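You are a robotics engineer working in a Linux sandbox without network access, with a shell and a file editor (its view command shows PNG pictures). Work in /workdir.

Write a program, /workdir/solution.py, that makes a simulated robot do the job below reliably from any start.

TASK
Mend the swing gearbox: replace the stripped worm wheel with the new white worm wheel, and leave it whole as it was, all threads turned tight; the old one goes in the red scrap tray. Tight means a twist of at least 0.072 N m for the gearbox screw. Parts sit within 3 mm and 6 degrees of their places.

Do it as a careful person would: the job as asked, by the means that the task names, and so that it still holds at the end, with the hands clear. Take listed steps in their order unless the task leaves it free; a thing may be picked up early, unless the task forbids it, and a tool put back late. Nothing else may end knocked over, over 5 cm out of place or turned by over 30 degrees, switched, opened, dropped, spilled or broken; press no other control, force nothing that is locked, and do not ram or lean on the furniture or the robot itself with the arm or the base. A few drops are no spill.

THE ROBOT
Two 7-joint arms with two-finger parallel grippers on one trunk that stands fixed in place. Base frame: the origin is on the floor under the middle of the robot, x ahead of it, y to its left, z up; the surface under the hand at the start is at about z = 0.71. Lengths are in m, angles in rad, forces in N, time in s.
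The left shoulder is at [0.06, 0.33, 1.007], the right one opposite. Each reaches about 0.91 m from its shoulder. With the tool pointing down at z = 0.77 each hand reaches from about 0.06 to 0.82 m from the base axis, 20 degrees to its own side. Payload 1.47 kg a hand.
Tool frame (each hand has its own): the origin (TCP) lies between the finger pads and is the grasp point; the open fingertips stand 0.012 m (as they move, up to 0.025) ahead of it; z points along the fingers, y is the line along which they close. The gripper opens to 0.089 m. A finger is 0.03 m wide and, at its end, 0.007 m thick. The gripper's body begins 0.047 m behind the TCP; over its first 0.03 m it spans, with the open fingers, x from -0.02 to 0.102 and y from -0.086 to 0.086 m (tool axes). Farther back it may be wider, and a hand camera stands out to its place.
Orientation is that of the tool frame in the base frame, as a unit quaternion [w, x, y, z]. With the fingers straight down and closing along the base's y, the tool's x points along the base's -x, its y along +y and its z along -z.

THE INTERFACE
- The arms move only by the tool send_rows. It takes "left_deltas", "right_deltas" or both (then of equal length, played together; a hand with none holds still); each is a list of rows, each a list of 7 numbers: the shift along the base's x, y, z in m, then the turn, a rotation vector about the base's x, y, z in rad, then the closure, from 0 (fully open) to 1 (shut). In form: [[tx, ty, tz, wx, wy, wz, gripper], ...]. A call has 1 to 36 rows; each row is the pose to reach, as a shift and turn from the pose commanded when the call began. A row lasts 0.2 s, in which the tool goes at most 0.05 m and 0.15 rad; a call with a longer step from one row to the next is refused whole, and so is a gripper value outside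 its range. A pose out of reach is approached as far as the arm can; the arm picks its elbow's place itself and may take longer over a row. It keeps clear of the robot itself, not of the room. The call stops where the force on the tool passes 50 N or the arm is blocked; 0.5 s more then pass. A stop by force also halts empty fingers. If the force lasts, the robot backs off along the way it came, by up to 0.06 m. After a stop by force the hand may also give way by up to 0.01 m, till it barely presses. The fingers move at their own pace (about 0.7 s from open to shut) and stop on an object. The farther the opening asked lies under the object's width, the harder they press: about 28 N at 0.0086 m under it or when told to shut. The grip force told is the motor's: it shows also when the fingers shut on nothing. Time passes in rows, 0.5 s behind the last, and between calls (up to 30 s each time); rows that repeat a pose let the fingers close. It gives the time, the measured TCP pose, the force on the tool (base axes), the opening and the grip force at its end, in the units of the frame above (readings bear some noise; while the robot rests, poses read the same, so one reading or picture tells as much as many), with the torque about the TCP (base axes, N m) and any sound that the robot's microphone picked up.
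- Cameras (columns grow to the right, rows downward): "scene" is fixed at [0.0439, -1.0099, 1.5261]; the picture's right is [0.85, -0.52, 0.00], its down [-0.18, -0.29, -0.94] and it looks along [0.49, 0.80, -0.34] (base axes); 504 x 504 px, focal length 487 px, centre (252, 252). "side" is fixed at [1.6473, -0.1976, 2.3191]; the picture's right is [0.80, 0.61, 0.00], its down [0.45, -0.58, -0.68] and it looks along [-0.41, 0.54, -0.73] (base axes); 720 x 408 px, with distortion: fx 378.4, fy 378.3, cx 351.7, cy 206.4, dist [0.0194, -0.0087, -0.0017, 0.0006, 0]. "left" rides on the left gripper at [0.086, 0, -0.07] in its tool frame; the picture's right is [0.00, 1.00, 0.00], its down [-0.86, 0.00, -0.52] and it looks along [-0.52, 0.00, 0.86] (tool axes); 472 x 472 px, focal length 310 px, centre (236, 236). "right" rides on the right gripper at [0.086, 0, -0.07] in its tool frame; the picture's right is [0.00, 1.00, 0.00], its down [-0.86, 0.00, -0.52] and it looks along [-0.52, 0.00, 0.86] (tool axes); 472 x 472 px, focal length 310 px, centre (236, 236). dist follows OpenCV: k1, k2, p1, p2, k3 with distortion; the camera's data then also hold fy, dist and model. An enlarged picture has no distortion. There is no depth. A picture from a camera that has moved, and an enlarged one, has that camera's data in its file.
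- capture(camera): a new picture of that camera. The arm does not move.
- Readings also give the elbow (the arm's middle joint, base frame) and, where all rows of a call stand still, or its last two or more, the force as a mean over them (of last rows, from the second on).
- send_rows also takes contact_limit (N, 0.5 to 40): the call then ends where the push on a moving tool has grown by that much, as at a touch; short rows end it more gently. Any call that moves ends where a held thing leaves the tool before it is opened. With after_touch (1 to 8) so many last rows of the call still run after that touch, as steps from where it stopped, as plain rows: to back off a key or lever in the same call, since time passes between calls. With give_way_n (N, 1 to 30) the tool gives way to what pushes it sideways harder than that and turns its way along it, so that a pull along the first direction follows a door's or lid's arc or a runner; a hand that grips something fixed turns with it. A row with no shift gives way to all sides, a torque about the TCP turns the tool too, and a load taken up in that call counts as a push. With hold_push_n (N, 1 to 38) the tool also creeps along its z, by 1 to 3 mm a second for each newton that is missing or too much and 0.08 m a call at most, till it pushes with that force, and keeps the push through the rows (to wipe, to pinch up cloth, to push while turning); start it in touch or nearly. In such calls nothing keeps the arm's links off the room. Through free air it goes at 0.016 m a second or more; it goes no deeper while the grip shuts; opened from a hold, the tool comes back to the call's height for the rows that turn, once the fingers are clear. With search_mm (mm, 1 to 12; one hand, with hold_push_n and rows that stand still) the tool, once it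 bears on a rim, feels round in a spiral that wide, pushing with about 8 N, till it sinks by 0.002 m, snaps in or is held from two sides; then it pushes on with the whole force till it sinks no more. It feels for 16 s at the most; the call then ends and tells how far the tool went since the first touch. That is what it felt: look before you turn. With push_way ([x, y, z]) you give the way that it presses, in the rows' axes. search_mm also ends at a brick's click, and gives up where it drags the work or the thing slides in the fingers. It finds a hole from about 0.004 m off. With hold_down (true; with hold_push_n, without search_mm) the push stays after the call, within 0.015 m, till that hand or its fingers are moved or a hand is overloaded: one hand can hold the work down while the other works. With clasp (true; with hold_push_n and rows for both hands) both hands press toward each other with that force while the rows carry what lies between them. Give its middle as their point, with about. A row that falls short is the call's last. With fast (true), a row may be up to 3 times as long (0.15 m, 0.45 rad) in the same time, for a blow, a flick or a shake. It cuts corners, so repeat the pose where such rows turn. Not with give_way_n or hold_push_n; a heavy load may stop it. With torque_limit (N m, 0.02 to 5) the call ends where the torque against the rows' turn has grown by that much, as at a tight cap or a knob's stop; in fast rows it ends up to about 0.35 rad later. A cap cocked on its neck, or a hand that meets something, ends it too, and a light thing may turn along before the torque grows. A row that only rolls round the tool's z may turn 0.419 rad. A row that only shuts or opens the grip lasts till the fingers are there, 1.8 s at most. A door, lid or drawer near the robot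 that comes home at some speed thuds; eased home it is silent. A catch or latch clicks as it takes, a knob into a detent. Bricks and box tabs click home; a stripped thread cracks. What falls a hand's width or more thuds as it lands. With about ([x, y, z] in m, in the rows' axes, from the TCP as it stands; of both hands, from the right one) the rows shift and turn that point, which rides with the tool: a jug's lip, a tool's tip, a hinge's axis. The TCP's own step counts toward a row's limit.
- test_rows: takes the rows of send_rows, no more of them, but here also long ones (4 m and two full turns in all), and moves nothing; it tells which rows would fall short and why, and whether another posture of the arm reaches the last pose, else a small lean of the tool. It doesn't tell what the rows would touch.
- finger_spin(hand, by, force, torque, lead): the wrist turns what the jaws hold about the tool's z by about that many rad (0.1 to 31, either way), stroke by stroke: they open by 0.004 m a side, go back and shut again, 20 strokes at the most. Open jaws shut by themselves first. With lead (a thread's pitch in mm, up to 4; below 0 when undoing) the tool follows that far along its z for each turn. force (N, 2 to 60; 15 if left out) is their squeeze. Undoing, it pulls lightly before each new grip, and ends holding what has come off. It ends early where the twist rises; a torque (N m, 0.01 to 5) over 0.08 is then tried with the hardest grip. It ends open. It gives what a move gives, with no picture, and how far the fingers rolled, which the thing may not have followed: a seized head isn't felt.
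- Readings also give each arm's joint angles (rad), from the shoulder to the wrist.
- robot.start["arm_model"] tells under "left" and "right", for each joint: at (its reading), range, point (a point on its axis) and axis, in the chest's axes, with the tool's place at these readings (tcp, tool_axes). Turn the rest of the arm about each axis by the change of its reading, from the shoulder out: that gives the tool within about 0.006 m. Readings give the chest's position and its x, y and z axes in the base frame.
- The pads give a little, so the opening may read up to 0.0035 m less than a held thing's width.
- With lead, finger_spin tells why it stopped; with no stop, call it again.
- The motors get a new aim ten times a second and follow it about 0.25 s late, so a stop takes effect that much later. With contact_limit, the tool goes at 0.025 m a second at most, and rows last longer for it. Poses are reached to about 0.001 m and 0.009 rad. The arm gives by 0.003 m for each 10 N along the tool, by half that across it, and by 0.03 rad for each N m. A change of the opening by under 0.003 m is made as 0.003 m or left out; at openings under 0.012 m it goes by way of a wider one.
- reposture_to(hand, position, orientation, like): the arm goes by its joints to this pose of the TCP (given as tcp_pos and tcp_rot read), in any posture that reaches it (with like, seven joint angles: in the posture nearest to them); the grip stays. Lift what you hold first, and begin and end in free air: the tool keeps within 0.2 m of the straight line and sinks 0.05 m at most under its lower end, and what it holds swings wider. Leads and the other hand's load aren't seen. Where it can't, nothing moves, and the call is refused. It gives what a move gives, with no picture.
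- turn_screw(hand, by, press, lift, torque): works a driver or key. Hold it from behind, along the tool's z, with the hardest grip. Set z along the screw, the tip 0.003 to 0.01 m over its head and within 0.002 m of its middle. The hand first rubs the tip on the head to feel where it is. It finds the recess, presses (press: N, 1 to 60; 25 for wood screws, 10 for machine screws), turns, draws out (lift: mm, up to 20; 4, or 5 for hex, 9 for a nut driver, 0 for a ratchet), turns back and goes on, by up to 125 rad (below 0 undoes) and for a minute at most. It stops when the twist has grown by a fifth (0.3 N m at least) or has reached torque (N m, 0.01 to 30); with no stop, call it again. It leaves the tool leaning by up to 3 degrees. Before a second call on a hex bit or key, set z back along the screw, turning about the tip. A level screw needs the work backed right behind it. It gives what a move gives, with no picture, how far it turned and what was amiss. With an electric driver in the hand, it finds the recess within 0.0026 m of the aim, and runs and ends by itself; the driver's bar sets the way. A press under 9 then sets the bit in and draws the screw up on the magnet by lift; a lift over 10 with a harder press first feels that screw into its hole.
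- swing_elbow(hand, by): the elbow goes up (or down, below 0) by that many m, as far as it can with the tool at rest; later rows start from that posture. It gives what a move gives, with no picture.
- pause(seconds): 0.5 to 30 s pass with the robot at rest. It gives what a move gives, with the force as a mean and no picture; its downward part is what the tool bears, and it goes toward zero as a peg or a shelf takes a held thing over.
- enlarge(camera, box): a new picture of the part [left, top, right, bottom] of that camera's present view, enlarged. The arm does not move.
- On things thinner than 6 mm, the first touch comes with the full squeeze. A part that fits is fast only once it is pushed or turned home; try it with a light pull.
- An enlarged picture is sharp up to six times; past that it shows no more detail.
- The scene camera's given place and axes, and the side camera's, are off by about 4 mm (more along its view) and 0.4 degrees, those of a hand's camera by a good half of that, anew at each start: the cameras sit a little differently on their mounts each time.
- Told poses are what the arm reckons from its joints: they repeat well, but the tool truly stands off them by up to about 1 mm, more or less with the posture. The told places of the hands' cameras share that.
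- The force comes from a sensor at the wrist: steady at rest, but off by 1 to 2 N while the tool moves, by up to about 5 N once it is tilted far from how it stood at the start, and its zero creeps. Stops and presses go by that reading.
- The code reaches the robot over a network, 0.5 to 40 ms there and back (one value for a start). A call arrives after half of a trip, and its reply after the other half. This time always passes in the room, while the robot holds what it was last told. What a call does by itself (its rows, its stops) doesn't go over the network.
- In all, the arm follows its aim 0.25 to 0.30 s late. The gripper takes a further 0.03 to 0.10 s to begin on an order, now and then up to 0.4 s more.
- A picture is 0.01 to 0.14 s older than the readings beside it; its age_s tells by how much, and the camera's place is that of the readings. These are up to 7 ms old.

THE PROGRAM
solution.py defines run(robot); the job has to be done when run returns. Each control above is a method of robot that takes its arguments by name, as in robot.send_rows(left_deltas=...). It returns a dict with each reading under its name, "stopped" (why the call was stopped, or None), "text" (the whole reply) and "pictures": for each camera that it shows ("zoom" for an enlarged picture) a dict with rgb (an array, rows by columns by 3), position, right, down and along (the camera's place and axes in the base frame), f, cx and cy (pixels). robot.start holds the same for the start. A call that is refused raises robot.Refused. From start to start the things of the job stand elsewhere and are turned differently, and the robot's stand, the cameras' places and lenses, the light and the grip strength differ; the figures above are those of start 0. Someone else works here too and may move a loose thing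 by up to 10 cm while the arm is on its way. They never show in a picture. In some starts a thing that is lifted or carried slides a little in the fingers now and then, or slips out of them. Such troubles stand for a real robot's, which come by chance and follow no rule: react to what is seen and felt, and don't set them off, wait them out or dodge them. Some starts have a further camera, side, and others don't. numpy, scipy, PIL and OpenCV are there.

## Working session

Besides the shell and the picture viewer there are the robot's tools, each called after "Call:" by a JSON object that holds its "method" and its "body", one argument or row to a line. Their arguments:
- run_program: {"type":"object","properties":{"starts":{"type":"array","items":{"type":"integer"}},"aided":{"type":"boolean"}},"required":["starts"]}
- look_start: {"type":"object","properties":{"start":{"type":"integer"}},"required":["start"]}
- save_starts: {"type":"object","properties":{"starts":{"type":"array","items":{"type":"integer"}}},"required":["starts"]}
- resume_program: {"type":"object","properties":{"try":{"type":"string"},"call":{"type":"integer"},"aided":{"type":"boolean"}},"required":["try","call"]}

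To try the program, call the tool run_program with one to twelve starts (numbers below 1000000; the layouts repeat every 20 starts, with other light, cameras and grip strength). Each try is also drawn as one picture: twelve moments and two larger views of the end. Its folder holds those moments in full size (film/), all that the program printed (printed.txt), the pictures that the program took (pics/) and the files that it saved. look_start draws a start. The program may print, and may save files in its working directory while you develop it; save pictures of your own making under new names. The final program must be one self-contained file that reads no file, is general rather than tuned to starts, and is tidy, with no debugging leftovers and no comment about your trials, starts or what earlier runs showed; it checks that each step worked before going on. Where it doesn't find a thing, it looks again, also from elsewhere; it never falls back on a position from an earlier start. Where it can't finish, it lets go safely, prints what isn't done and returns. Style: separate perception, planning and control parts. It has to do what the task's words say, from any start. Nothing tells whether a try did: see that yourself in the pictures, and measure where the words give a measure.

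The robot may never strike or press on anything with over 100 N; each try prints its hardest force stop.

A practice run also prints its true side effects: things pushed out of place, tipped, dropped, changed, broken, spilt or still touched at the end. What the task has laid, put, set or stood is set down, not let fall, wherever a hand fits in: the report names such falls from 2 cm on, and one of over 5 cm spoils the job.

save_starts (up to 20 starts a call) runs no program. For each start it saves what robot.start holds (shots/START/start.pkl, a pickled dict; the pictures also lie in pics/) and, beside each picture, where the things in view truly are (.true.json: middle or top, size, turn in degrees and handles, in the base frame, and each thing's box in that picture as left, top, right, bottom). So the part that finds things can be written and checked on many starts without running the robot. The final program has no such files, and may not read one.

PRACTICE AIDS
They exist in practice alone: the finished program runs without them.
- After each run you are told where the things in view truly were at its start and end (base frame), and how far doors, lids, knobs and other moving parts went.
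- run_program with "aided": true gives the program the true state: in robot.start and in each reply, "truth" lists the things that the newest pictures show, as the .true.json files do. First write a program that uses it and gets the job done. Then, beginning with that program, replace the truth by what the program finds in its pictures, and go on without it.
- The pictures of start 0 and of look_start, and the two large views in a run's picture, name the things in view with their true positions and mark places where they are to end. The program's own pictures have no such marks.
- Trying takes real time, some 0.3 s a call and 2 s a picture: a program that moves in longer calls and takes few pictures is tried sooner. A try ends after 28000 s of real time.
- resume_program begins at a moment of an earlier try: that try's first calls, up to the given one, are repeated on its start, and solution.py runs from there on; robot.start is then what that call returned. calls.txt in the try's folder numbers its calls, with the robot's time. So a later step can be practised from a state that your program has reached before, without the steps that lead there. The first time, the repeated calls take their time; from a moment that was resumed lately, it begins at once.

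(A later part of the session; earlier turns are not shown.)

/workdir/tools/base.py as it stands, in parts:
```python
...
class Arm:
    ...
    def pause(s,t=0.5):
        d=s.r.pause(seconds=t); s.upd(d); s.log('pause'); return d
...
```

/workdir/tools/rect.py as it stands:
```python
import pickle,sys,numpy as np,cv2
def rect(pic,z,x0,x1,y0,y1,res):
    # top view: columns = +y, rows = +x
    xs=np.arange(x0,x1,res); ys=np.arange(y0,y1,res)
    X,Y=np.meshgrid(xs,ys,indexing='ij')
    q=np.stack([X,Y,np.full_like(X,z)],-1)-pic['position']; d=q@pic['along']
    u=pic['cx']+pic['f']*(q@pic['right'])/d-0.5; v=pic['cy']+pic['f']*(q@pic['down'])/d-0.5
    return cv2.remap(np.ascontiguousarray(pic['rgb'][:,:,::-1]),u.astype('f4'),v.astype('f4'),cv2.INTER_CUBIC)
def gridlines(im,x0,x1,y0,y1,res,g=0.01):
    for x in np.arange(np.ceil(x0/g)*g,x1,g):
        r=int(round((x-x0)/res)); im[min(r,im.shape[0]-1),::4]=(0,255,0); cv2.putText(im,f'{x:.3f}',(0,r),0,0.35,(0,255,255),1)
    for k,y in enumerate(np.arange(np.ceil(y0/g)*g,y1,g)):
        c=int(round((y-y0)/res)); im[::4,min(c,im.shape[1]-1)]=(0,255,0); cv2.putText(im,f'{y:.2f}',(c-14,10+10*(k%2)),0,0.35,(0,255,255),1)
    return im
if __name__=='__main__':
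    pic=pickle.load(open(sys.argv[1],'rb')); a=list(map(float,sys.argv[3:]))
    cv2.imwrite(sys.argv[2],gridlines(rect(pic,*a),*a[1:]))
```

View /workdir/tmp/g.png

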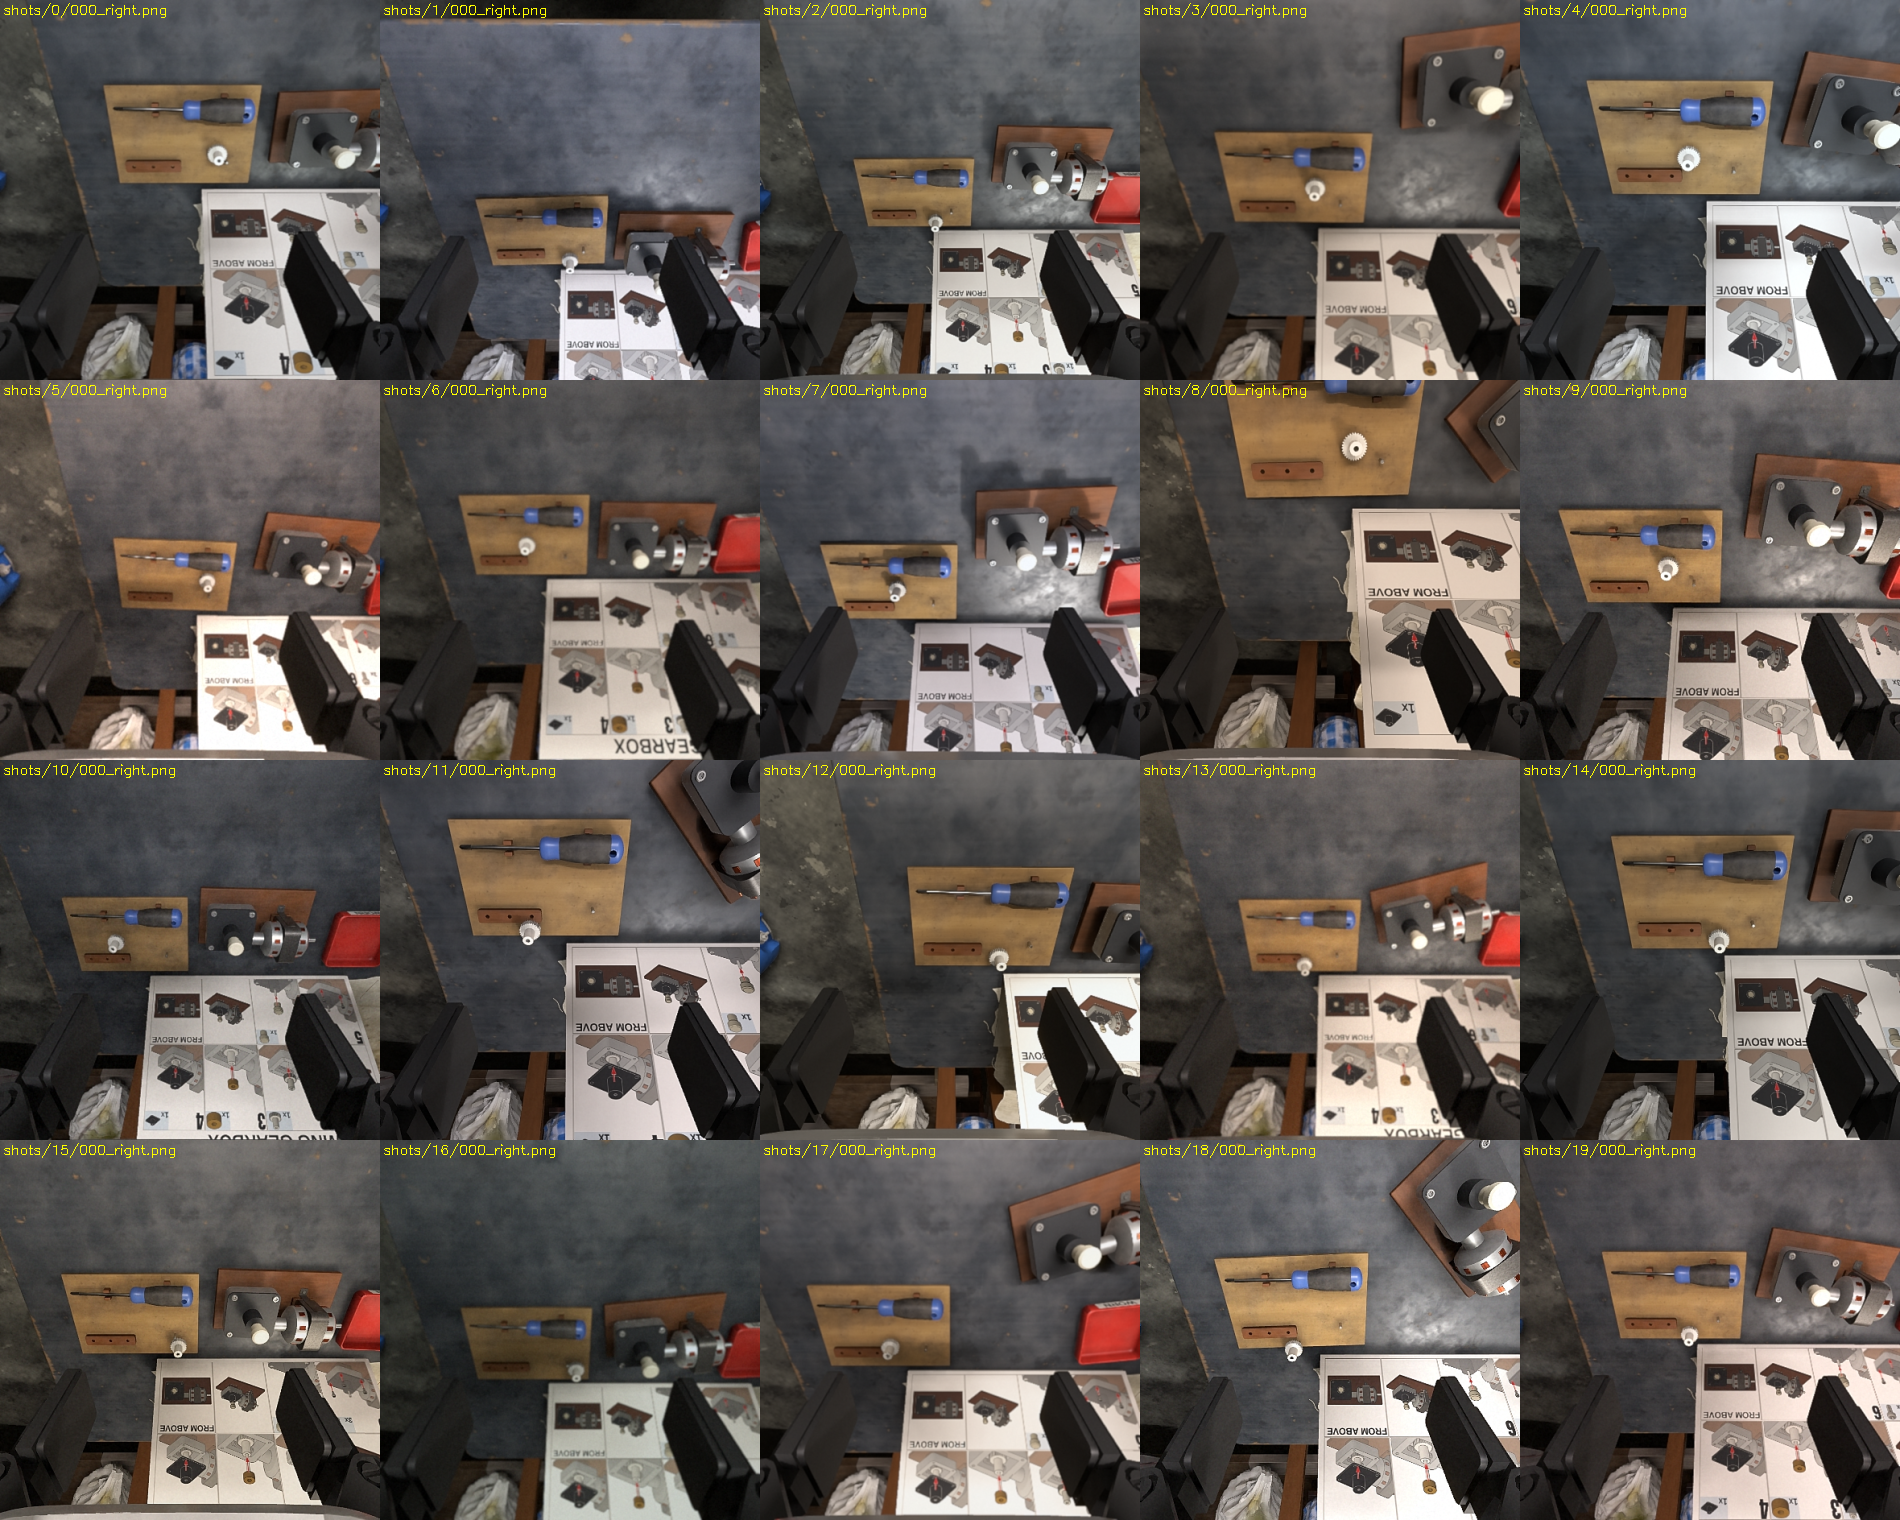

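View /workdir/tmp/g2.png

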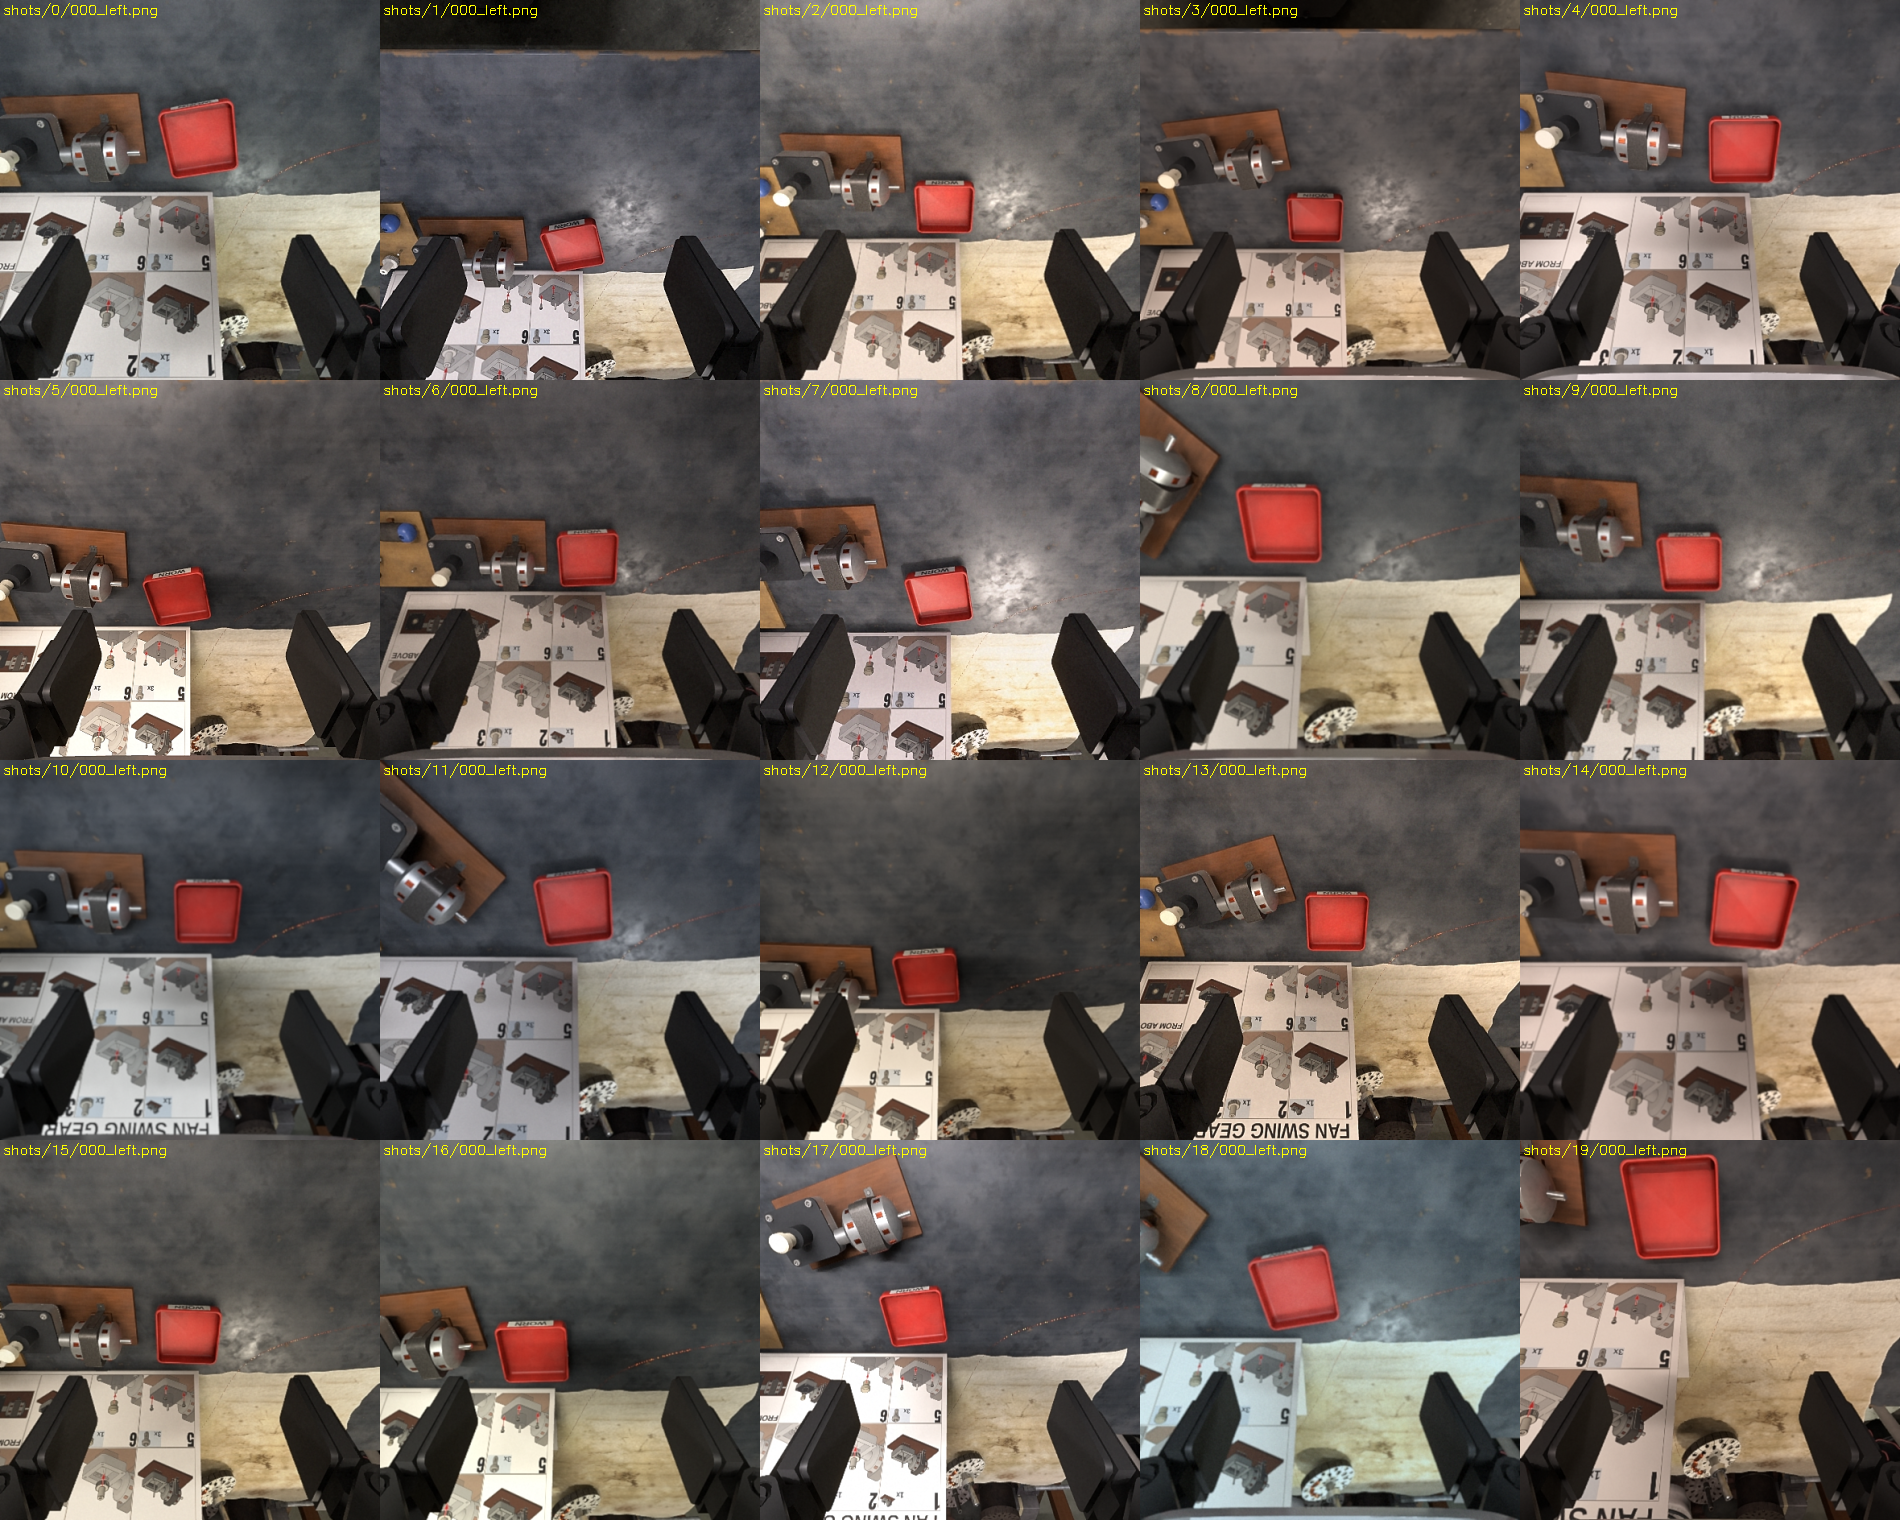

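```bash
cd /workdir && grep -h -i -B8 -A3 pop runs/00[2-9]_start0/printed.txt | cut -c1-170 | head -40; python3 tools/rect.py runs/011_start0/d9.pkl tmp/r1.png 0.80 0.42 0.58 -0.22 0.04 0.0003; ls runs/00[2-9]_start0/*.png runs/010_start0/*.png | tr '\n' ' ' | sed 's/runs\///g; s/_start0//g'
```

```text
9.4 go r [ 0.4979 -0.151   0.8418] yaw -0.0 F [ 1.6  0.8 -5.3] T [-0.02 -0.05  0.  ] o 0.0216 gf 27.8 stop None 
10.3 go r [ 0.4979 -0.151   0.8418] yaw -0.0 F [ 2.5  1.  -8.3] T [ 0.02 -0.07  0.  ] o 0.0216 gf 27.8 stop None 
11.3 go r [ 0.4973 -0.151   0.8419] yaw -0.0 F [ -0.5   0.4 -12.7] T [-0.06 -0.04  0.03] o 0.0216 gf 27.7 stop None 
12.2 go r [ 0.4974 -0.1507  0.8429] yaw -0.0 F [  0.1   2.6 -15. ] T [-0.17 -0.02  0.01] o 0.0216 gf 27.7 stop None 
13.2 go r [ 0.4977 -0.1511  0.8448] yaw -0.0 F [  0.5   2.3 -15.2] T [-0.15  0.   -0.01] o 0.0216 gf 28.3 stop None 
14.1 go r [ 0.4979 -0.1505  0.8457] yaw 0.1 F [  0.5   2.6 -15.7] T [-0.22  0.04  0.03] o 0.0216 gf 27.8 stop None 
15.1 go r [ 0.4975 -0.1506  0.8472] yaw -0.0 F [  0.3   2.  -15.7] T [-0.21 -0.03  0.  ] o 0.022 gf 27.8 stop None 
16.0 go r [ 0.4974 -0.1512  0.849 ] yaw -0.0 F [  0.6   1.9 -15.4] T [-0.25 -0.02  0.01] o 0.022 gf 28.5 stop None 
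17.7 go r [ 0.4969 -0.1508  0.8541] yaw -0.0 F [0.1 0.3 0. ] T [-0.04  0.02  0.  ] o 0.022 gf 27.5 stop None heard: pop
19.4 go r [ 0.4983 -0.1504  0.8567] yaw 0.0 F [-0.3  0.2 -0.7] T [-0.04 -0.04  0.  ] o 0.022 gf 27.9 stop None 
20.4 go r [ 0.4983 -0.1506  0.8579] yaw 0.0 F [ 0.1  0.  -0.2] T [0.   0.02 0.  ] o 0.022 gf 28.1 stop None 
21.4 go r [ 0.4982 -0.1508  0.86  ] yaw 0.0 F [-0.1  0.  -0.6] T [0.   0.   0.01] o 0.022 gf 28.5 stop None 
002/brd.png 002/brdz.png 002/brdz2.png 002/brdz3.png 002/film.png 002/leaf.png 002/leafz0.png 002/leafz1.png 002/leafz2.png 002/mot.png 002/motz.png 003/film.png 003/k0.png 003/k1.png 003/k2.png 003/k3.png 003/k4.png 003/k5.png 003/s0.png 003/s1.png 003/s2.png 004/film.png 004/s0.png 004/s1.png 004/s2.png 004/s3.png 004/s4.png 005/film.png 005/s0.png 005/s1.png 005/s2.png 005/s3.png 005/s4.png 006/a0.png 006/a1.png 006/a2.png 006/film.png 007/a0.png 007/a1.png 007/a10.png 007/a11.png 007/a12.png 007/a13.png 007/a2.png 007/a3.png 007/a4.png 007/a5.png 007/a6.png 007/a7.png 007/a8.png 007/a9.png 007/film.png 008/c0.png 008/c1.png 008/c2.png 008/c3.png 008/c4.png 008/c5.png 008/film.png 009/e0.png 009/e1.png 009/e2.png 009/film.png 009/w.png 009/wb.png 010/colb.png 010/covb.png 010/cv.png 010/cv2.png 010/film.png 010/sc.png 
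```

View /workdir/tmp/r1.png

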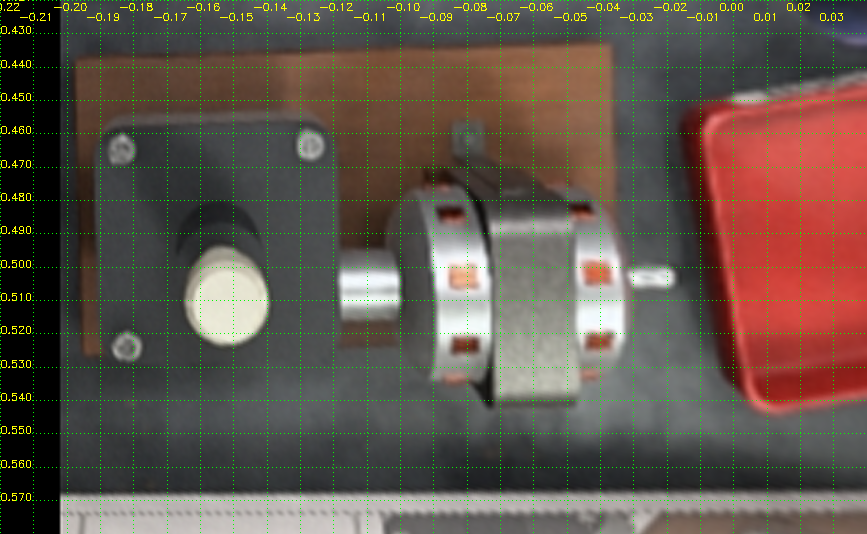

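```bash
mkdir -p /workdir/src && cd /workdir && grep -h "T " runs/008_start0/printed.txt runs/009_start0/printed.txt | cut -c1-120 | sort | uniq | head -20; cat > src/control.py <<'E'
import numpy as np, cv2, pickle
from dataclasses import dataclass
from scipy.spatial.transform import Rotation
np.set_printoptions(precision=4,suppress=True,linewidth=160)

UP = np.array([0.0, 0.0, 1.0])
FULL_GAP = 0.089
FINGERTIP = 0.0248
SHOULDERS = {"left": np.array([0.06, 0.33]), "right": np.array([0.06, -0.33])}
ROLL_RANGE = 2.6

class Unfinished(Exception):
    pass

def wrap(angle):
    return (angle + np.pi) % (2 * np.pi) - np.pi

def unit(angle):
    return np.array([np.cos(angle), np.sin(angle)])

def bearing(v):
    return float(np.arctan2(v[1], v[0]))

def at(xy, z):
    return np.array([xy[0], xy[1], z])

def turn(rotvec):
    return Rotation.from_rotvec(rotvec).as_matrix()

def tool_axes(heading, lean=(0, 0, 0)):
    c, s = np.cos(heading), np.sin(heading)
    return turn(lean) @ np.array([[c, s, 0], [s, -c, 0], [0, 0, -1.0]])

def lean_towards(direction, angle):
    """The lean that moves the wrist toward a compass direction."""
    return angle * at(unit(direction + np.pi / 2), 0)

class Arm:
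    def __init__(self, robot, side):
        self.robot, self.side = robot, side
        self.shoulder = SHOULDERS[side]
        self.read(robot.start)
        self.gap = min(self.opening + 0.0005, FULL_GAP)
        roll = robot.start[side + "_joint angles"][6]
        self.heading = self.azimuth(self.pos) + (roll if side == "left" else -roll)
        self.sync()

    def read(self, reply):
        self.reply = reply
        w, x, y, z = reply[self.side + "_tcp_rot"]
        self.pos = np.array(reply[self.side + "_tcp_pos"])
        self.axes = Rotation.from_quat([x, y, z, w]).as_matrix()
        self.force = np.array(reply.get(self.side + "_mean force", reply[self.side + "_ft_force"]))
        self.torque = np.array(reply[self.side + "_torque"])
        self.opening = reply[self.side + "_opening"]

    def measured(self, near):
        z = self.axes[:, 2]
        axis = np.cross(-UP, z)
        size = np.linalg.norm(axis)
        lean = axis / max(size, 1e-9) * np.arctan2(size, -z[2])
        heading = bearing((turn(-lean) @ self.axes)[:, 0])
        return self.pos.copy(), near + wrap(heading - near), lean

    def sync(self):
        self.aim, self.heading, self.lean = self.measured(self.heading)

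    def resync(self):
        roll = self.reply[self.side + "_joint angles"][6]
        self.heading = self.azimuth(self.pos) + (roll if self.side == "left" else -roll)
        self.sync()

    def azimuth(self, pos):
        return bearing(np.asarray(pos)[:2] - self.shoulder)

    def nearest_heading(self, pos, wish):
        base = self.azimuth(pos)
        return base + np.clip(wrap(wish - base), -ROLL_RANGE, ROLL_RANGE)

    def rows(self, waypoints, step=0.04):
        origin = tool_axes(self.heading, self.lean)
        last, spin, rows = (self.aim, self.heading, self.lean), np.zeros(3), []
        for pos, heading, lean, gap in waypoints:
            tilt, roll = np.linalg.norm(lean - last[2]), abs(heading - last[1])
            turns = roll / 0.41 if tilt < 1e-9 else (tilt + roll) / 0.14
            count = int(np.ceil(max(1, np.linalg.norm(pos - last[0]) / step, turns)))
            for k in range(1, count + 1):
                p, h, l = (a + (b - a) * k / count for a, b in zip(last, (pos, heading, lean)))
                w = Rotation.from_matrix(tool_axes(h, l) @ origin.T).as_rotvec()
                other = w * (1 - 2 * np.pi / max(np.linalg.norm(w), 1e-9))
                spin = min((w, other), key=lambda v: np.linalg.norm(v - spin))
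                rows.append([float(v) for v in (*(p - self.aim), *spin, np.clip(1 - gap / FULL_GAP, 0, 1))])
            last = (pos, heading, lean)
        return rows

    def follow(self, waypoints, step=0.04, **options):
        rows = self.rows(waypoints, step)
        self.read(self.robot.send_rows(**{self.side + "_deltas": rows}, **options))
        self.aim, self.heading, self.lean, self.gap = waypoints[-1]
        if self.reply["stopped"] or "hold_push_n" in options:
            if np.linalg.norm(self.lean) < 0.3:
                self.resync()
            else:
                self.sync()
        return self.reply["stopped"]

    def waypoint(self, pos=None, heading=None, lean=None, gap=None):
        return (self.aim.copy() if pos is None else np.array(pos, float),
                self.heading if heading is None else heading,
                self.lean.copy() if lean is None else np.array(lean, float),
                self.gap if gap is None else gap)

    def move(self, pos=None, heading=None, lean=None, gap=None, dwell=0, step=0.04, **options):
        return self.follow([self.waypoint(pos, heading, lean, gap)] * (1 + dwell), step, **options)

    def shift(self, offset, **options):
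        return self.move(self.aim + offset, **options)

    def grip(self, gap):
        self.move(gap=gap, dwell=2)

    def settle(self, tolerance=0.0003):
        """Take out what is left between the pose asked for and the pose read."""
        goal = self.waypoint()
        for _ in range(3):
            pos, heading, lean = self.measured(self.heading)
            if np.linalg.norm(pos - goal[0]) < tolerance and np.linalg.norm(lean - goal[2]) < 0.004:
                break
            self.aim, self.heading, self.lean = pos, heading, lean
            self.follow([goal])

    def travel(self, pos, heading, height, gap=None):
        upright = np.zeros(3)
        pos = np.array(pos, float)
        if np.linalg.norm(self.lean) > 0 and np.linalg.norm(self.lean) < 0.1:
            first = self.waypoint(at(self.aim, max(height, self.aim[2])), lean=upright)
        else:
            first = self.waypoint(at(self.aim, max(height, self.aim[2])))
        route = [first, self.waypoint(at(pos, max(height, pos[2])), heading, first[2], gap), self.waypoint(pos, heading, upright, gap)]
        return self.follow(route)

    def act(self, name, **options):
        self.read(getattr(self.robot, name)(hand=self.side, **options))
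        self.resync()
        return self.reply["stopped"]

    def rest(self, seconds=0.5):
        self.read(self.robot.pause(seconds=seconds))
E
cat > src/devlog.py <<'E'

import pickle, traceback
class Logged:
    """development wrapper: logs every call"""
    SKIP=('time_s','left_','right_','chest','right joints','left joints','head pan')
    def __init__(s,robot):
        s.r=robot; s.start=robot.start; s.Refused=robot.Refused; s.f=open('log.txt','w'); s.n=0; s.known={}; s.last=robot.start; s.label=''
    def note(s,*a):
        print('##',*a,file=s.f,flush=True)
    def __getattr__(s,name):
        fn=getattr(s.r,name)
        def call(**kw):
            d=fn(**kw); s.n+=1
            side='left' if ('left_deltas' in kw or kw.get('hand')=='left' or kw.get('camera')=='left') else 'right'
            ex=' | '.join(l for l in d.get('text','').split('\n') if not l.startswith(s.SKIP)).replace("the force on the tool changed by as much as was asked; the commanded pose now lies on the row's line, as far along as the tool got",'touch')
            opts={k:(len(v) if k.endswith('deltas') else v) for k,v in kw.items() if k not in('hand','camera')}
            if side+'_tcp_pos' in d:
                s.last=d
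                print(s.n,f"{d['time_s']:.0f}",name[:5],side[0],*d[side+'_tcp_pos'],'F',*d[side+'_ft_force'],'Tz',d[side+'_torque'][2],'o',d[side+'_opening'],'J7',d[side+'_joint angles'][6],' '.join(f"{k.replace('left_deltas','n').replace('right_deltas','n')}={v}" for k,v in opts.items()),ex[:300],file=s.f,flush=True)
            else: print(s.n,name,opts,ex[:300],file=s.f,flush=True)
            if name in('capture','enlarge'):
                for p in d['pictures'].values():
                    q={k:v for k,v in p.items() if k!='rgb'}; q['truth']=d.get('truth'); q['label']=s.label; q['side']=side
                    q['tcp']=d.get(side+'_tcp_pos'); q['rot']=d.get(side+'_tcp_rot'); q['opening']=d.get(side+'_opening')
                    pickle.dump(q,open(f'p{s.n:03d}.pkl','wb')); cv2.imwrite(f'p{s.n:03d}.png',p['rgb'][:,:,::-1])
                for t in d.get('truth') or []:
                    if 'centre' in t and t['name']!='gearbox screw':
                        o=s.known.get(t['name'])
                        if o is None or np.linalg.norm(np.array(o['centre'])-t['centre'])>0.0025 or abs(o.get('tilt',0)-t.get('tilt',0))>1: s.note('  truth',t['name'],t['centre'],t.get('yaw'),t.get('tilt'))
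                        s.known[t['name']]=t
            return d
        return call
E
python3 - <<'E'
import pickle
d=pickle.load(open('/workdir/shots/0/start.pkl','rb')); print(d.keys()); print(d['arm_model']['right'])
E
```

```text
   T black gearbox cover [0.36, -0.27, 0.725] -89.0 0 [0.71, 0.741]
   T brass clutch collar [0.38, -0.09, 0.715] -88.0 0 [0.71, 0.72]
   T white worm wheel [0.499, -0.156, 0.772] 135.0 0 [0.754, 0.79]
   T {'name': 'black gearbox cover', 'centre': [0.36, -0.27, 0.725], 'size': [0.078, 0.076, 0.031], 'yaw': -89.0, 'tilt'
   T {'name': 'black gearbox cover', 'centre': [0.36, -0.27, 0.726], 'size': [0.078, 0.076, 0.031], 'yaw': -89.0, 'tilt'
   T {'name': 'black gearbox cover', 'centre': [0.498, -0.156, 0.788], 'size': [0.078, 0.076, 0.031], 'yaw': -88.0, 'til
   T {'name': 'black gearbox cover', 'centre': [0.499, -0.156, 0.858], 'size': [0.078, 0.076, 0.031], 'yaw': -89.0, 'til
   T {'name': 'blue screwdriver', 'centre': [0.467, -0.34, 0.733], 'size': [0.204, 0.034, 0.031], 'yaw': -90.0, 'tilt': 
   T {'name': 'brass clutch collar', 'centre': [0.498, -0.156, 0.795], 'size': [0.019, 0.019, 0.01], 'yaw': -88.0, 'tilt
   T {'name': 'copper wire', 'centre': [0.63, 0.333, 0.718], 'corners': [[0.967, 0.082, 0.748], [0.35, 0.745, 0.754], [0
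   T {'name': 'cream pull knob', 'centre': [0.38, -0.15, 0.723], 'size': [0.022, 0.022, 0.026], 'yaw': -86.0, 'tilt': 0,
   T {'name': 'gear board', 'centre': [0.515, -0.34, 0.721], 'size': [0.225, 0.16, 0.022], 'yaw': -90.0, 'tilt': 0, 'foo
   T {'name': 'gear scrap', 'top': [0.509, 0.087, 0.714], 'size': [0.104, 0.104], 'yaw': -80.0}
   T {'name': 'gearbox leaflet', 'centre': [0.706, -0.098, 0.844], 'size': [0.42, 0.193, 0.265], 'yaw': -90.0, 'tilt': 0
   T {'name': 'gearbox screw', 'centre': [0.329, -0.24, 0.718], 'size': [0.009, 0.009, 0.015], 'yaw': 167.0, 'tilt': 0, 
   T {'name': 'gearbox screw', 'centre': [0.331, -0.3, 0.718], 'size': [0.009, 0.009, 0.015], 'yaw': 122.0, 'tilt': 0, '
   T {'name': 'gearbox screw', 'centre': [0.393, -0.299, 0.718], 'size': [0.009, 0.009, 0.015], 'yaw': 127.0, 'tilt': 0,
   T {'name': 'gearbox screw', 'centre': [0.466, -0.127, 0.778], 'size': [0.009, 0.009, 0.015], 'yaw': 168.0, 'tilt': 0,
   T {'name': 'gearbox screw', 'centre': [0.467, -0.127, 0.842], 'size': [0.009, 0.009, 0.015], 'yaw': 168.0, 'tilt': 0,
   T {'name': 'gearbox screw', 'centre': [0.468, -0.187, 0.778], 'size': [0.009, 0.009, 0.015], 'yaw': 122.0, 'tilt': 0,
dict_keys(['stopped', 'text', 'time_s', 'left_tcp_pos', 'left_tcp_rot', 'left_ft_force', 'left_torque', 'left_opening', 'left_grip_force', 'left_joint angles', 'left_elbow', 'right_tcp_pos', 'right_tcp_rot', 'right_ft_force', 'right_torque', 'right_opening', 'right_grip_force', 'right_joint angles', 'right_elbow', 'chest position', 'chest axes', 'pictures', 'arm_model'])
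{'at': [1.18281, -0.51732, -0.96988, 2.11656, -0.43022, 1.35682, -2.76425], 'range': [[-3.05433, 3.05433], [-2.02458, 2.05949], [-3.05433, 3.05433], [-0.05236, 3.15905], [-3.05433, 3.05433], [-1.65806, 3.10669], [-3.05433, 3.05433]], 'point': [[0.06, -0.33, 0.0], [0.06, -0.33, 0.0], [0.0052, -0.4641, 0.2547], [0.055, -0.4566, 0.2693], [0.392, -0.358, 0.2655], [0.392, -0.358, 0.2655], [0.4627, -0.33, 0.1685]], 'axis': [[0.0, 0.0, 1.0], [-0.9257, 0.3783, 0.0], [-0.1871, -0.4578, 0.8692], [-0.2522, 0.8775, 0.4079], [0.9086, 0.3597, -0.2121], [-0.368, 0.9298, 0.0004], [0.0, 0.0004, -1.0]], 'slides': [False, False, False, False, False, False, False], 'tcp': [0.4627, -0.3299, 0.0187], 'tool_axes': [[-1.0, 0.0004, 0.0], [0.0004, 1.0, 0.0004], [0.0, 0.0004, -1.0]]}
```

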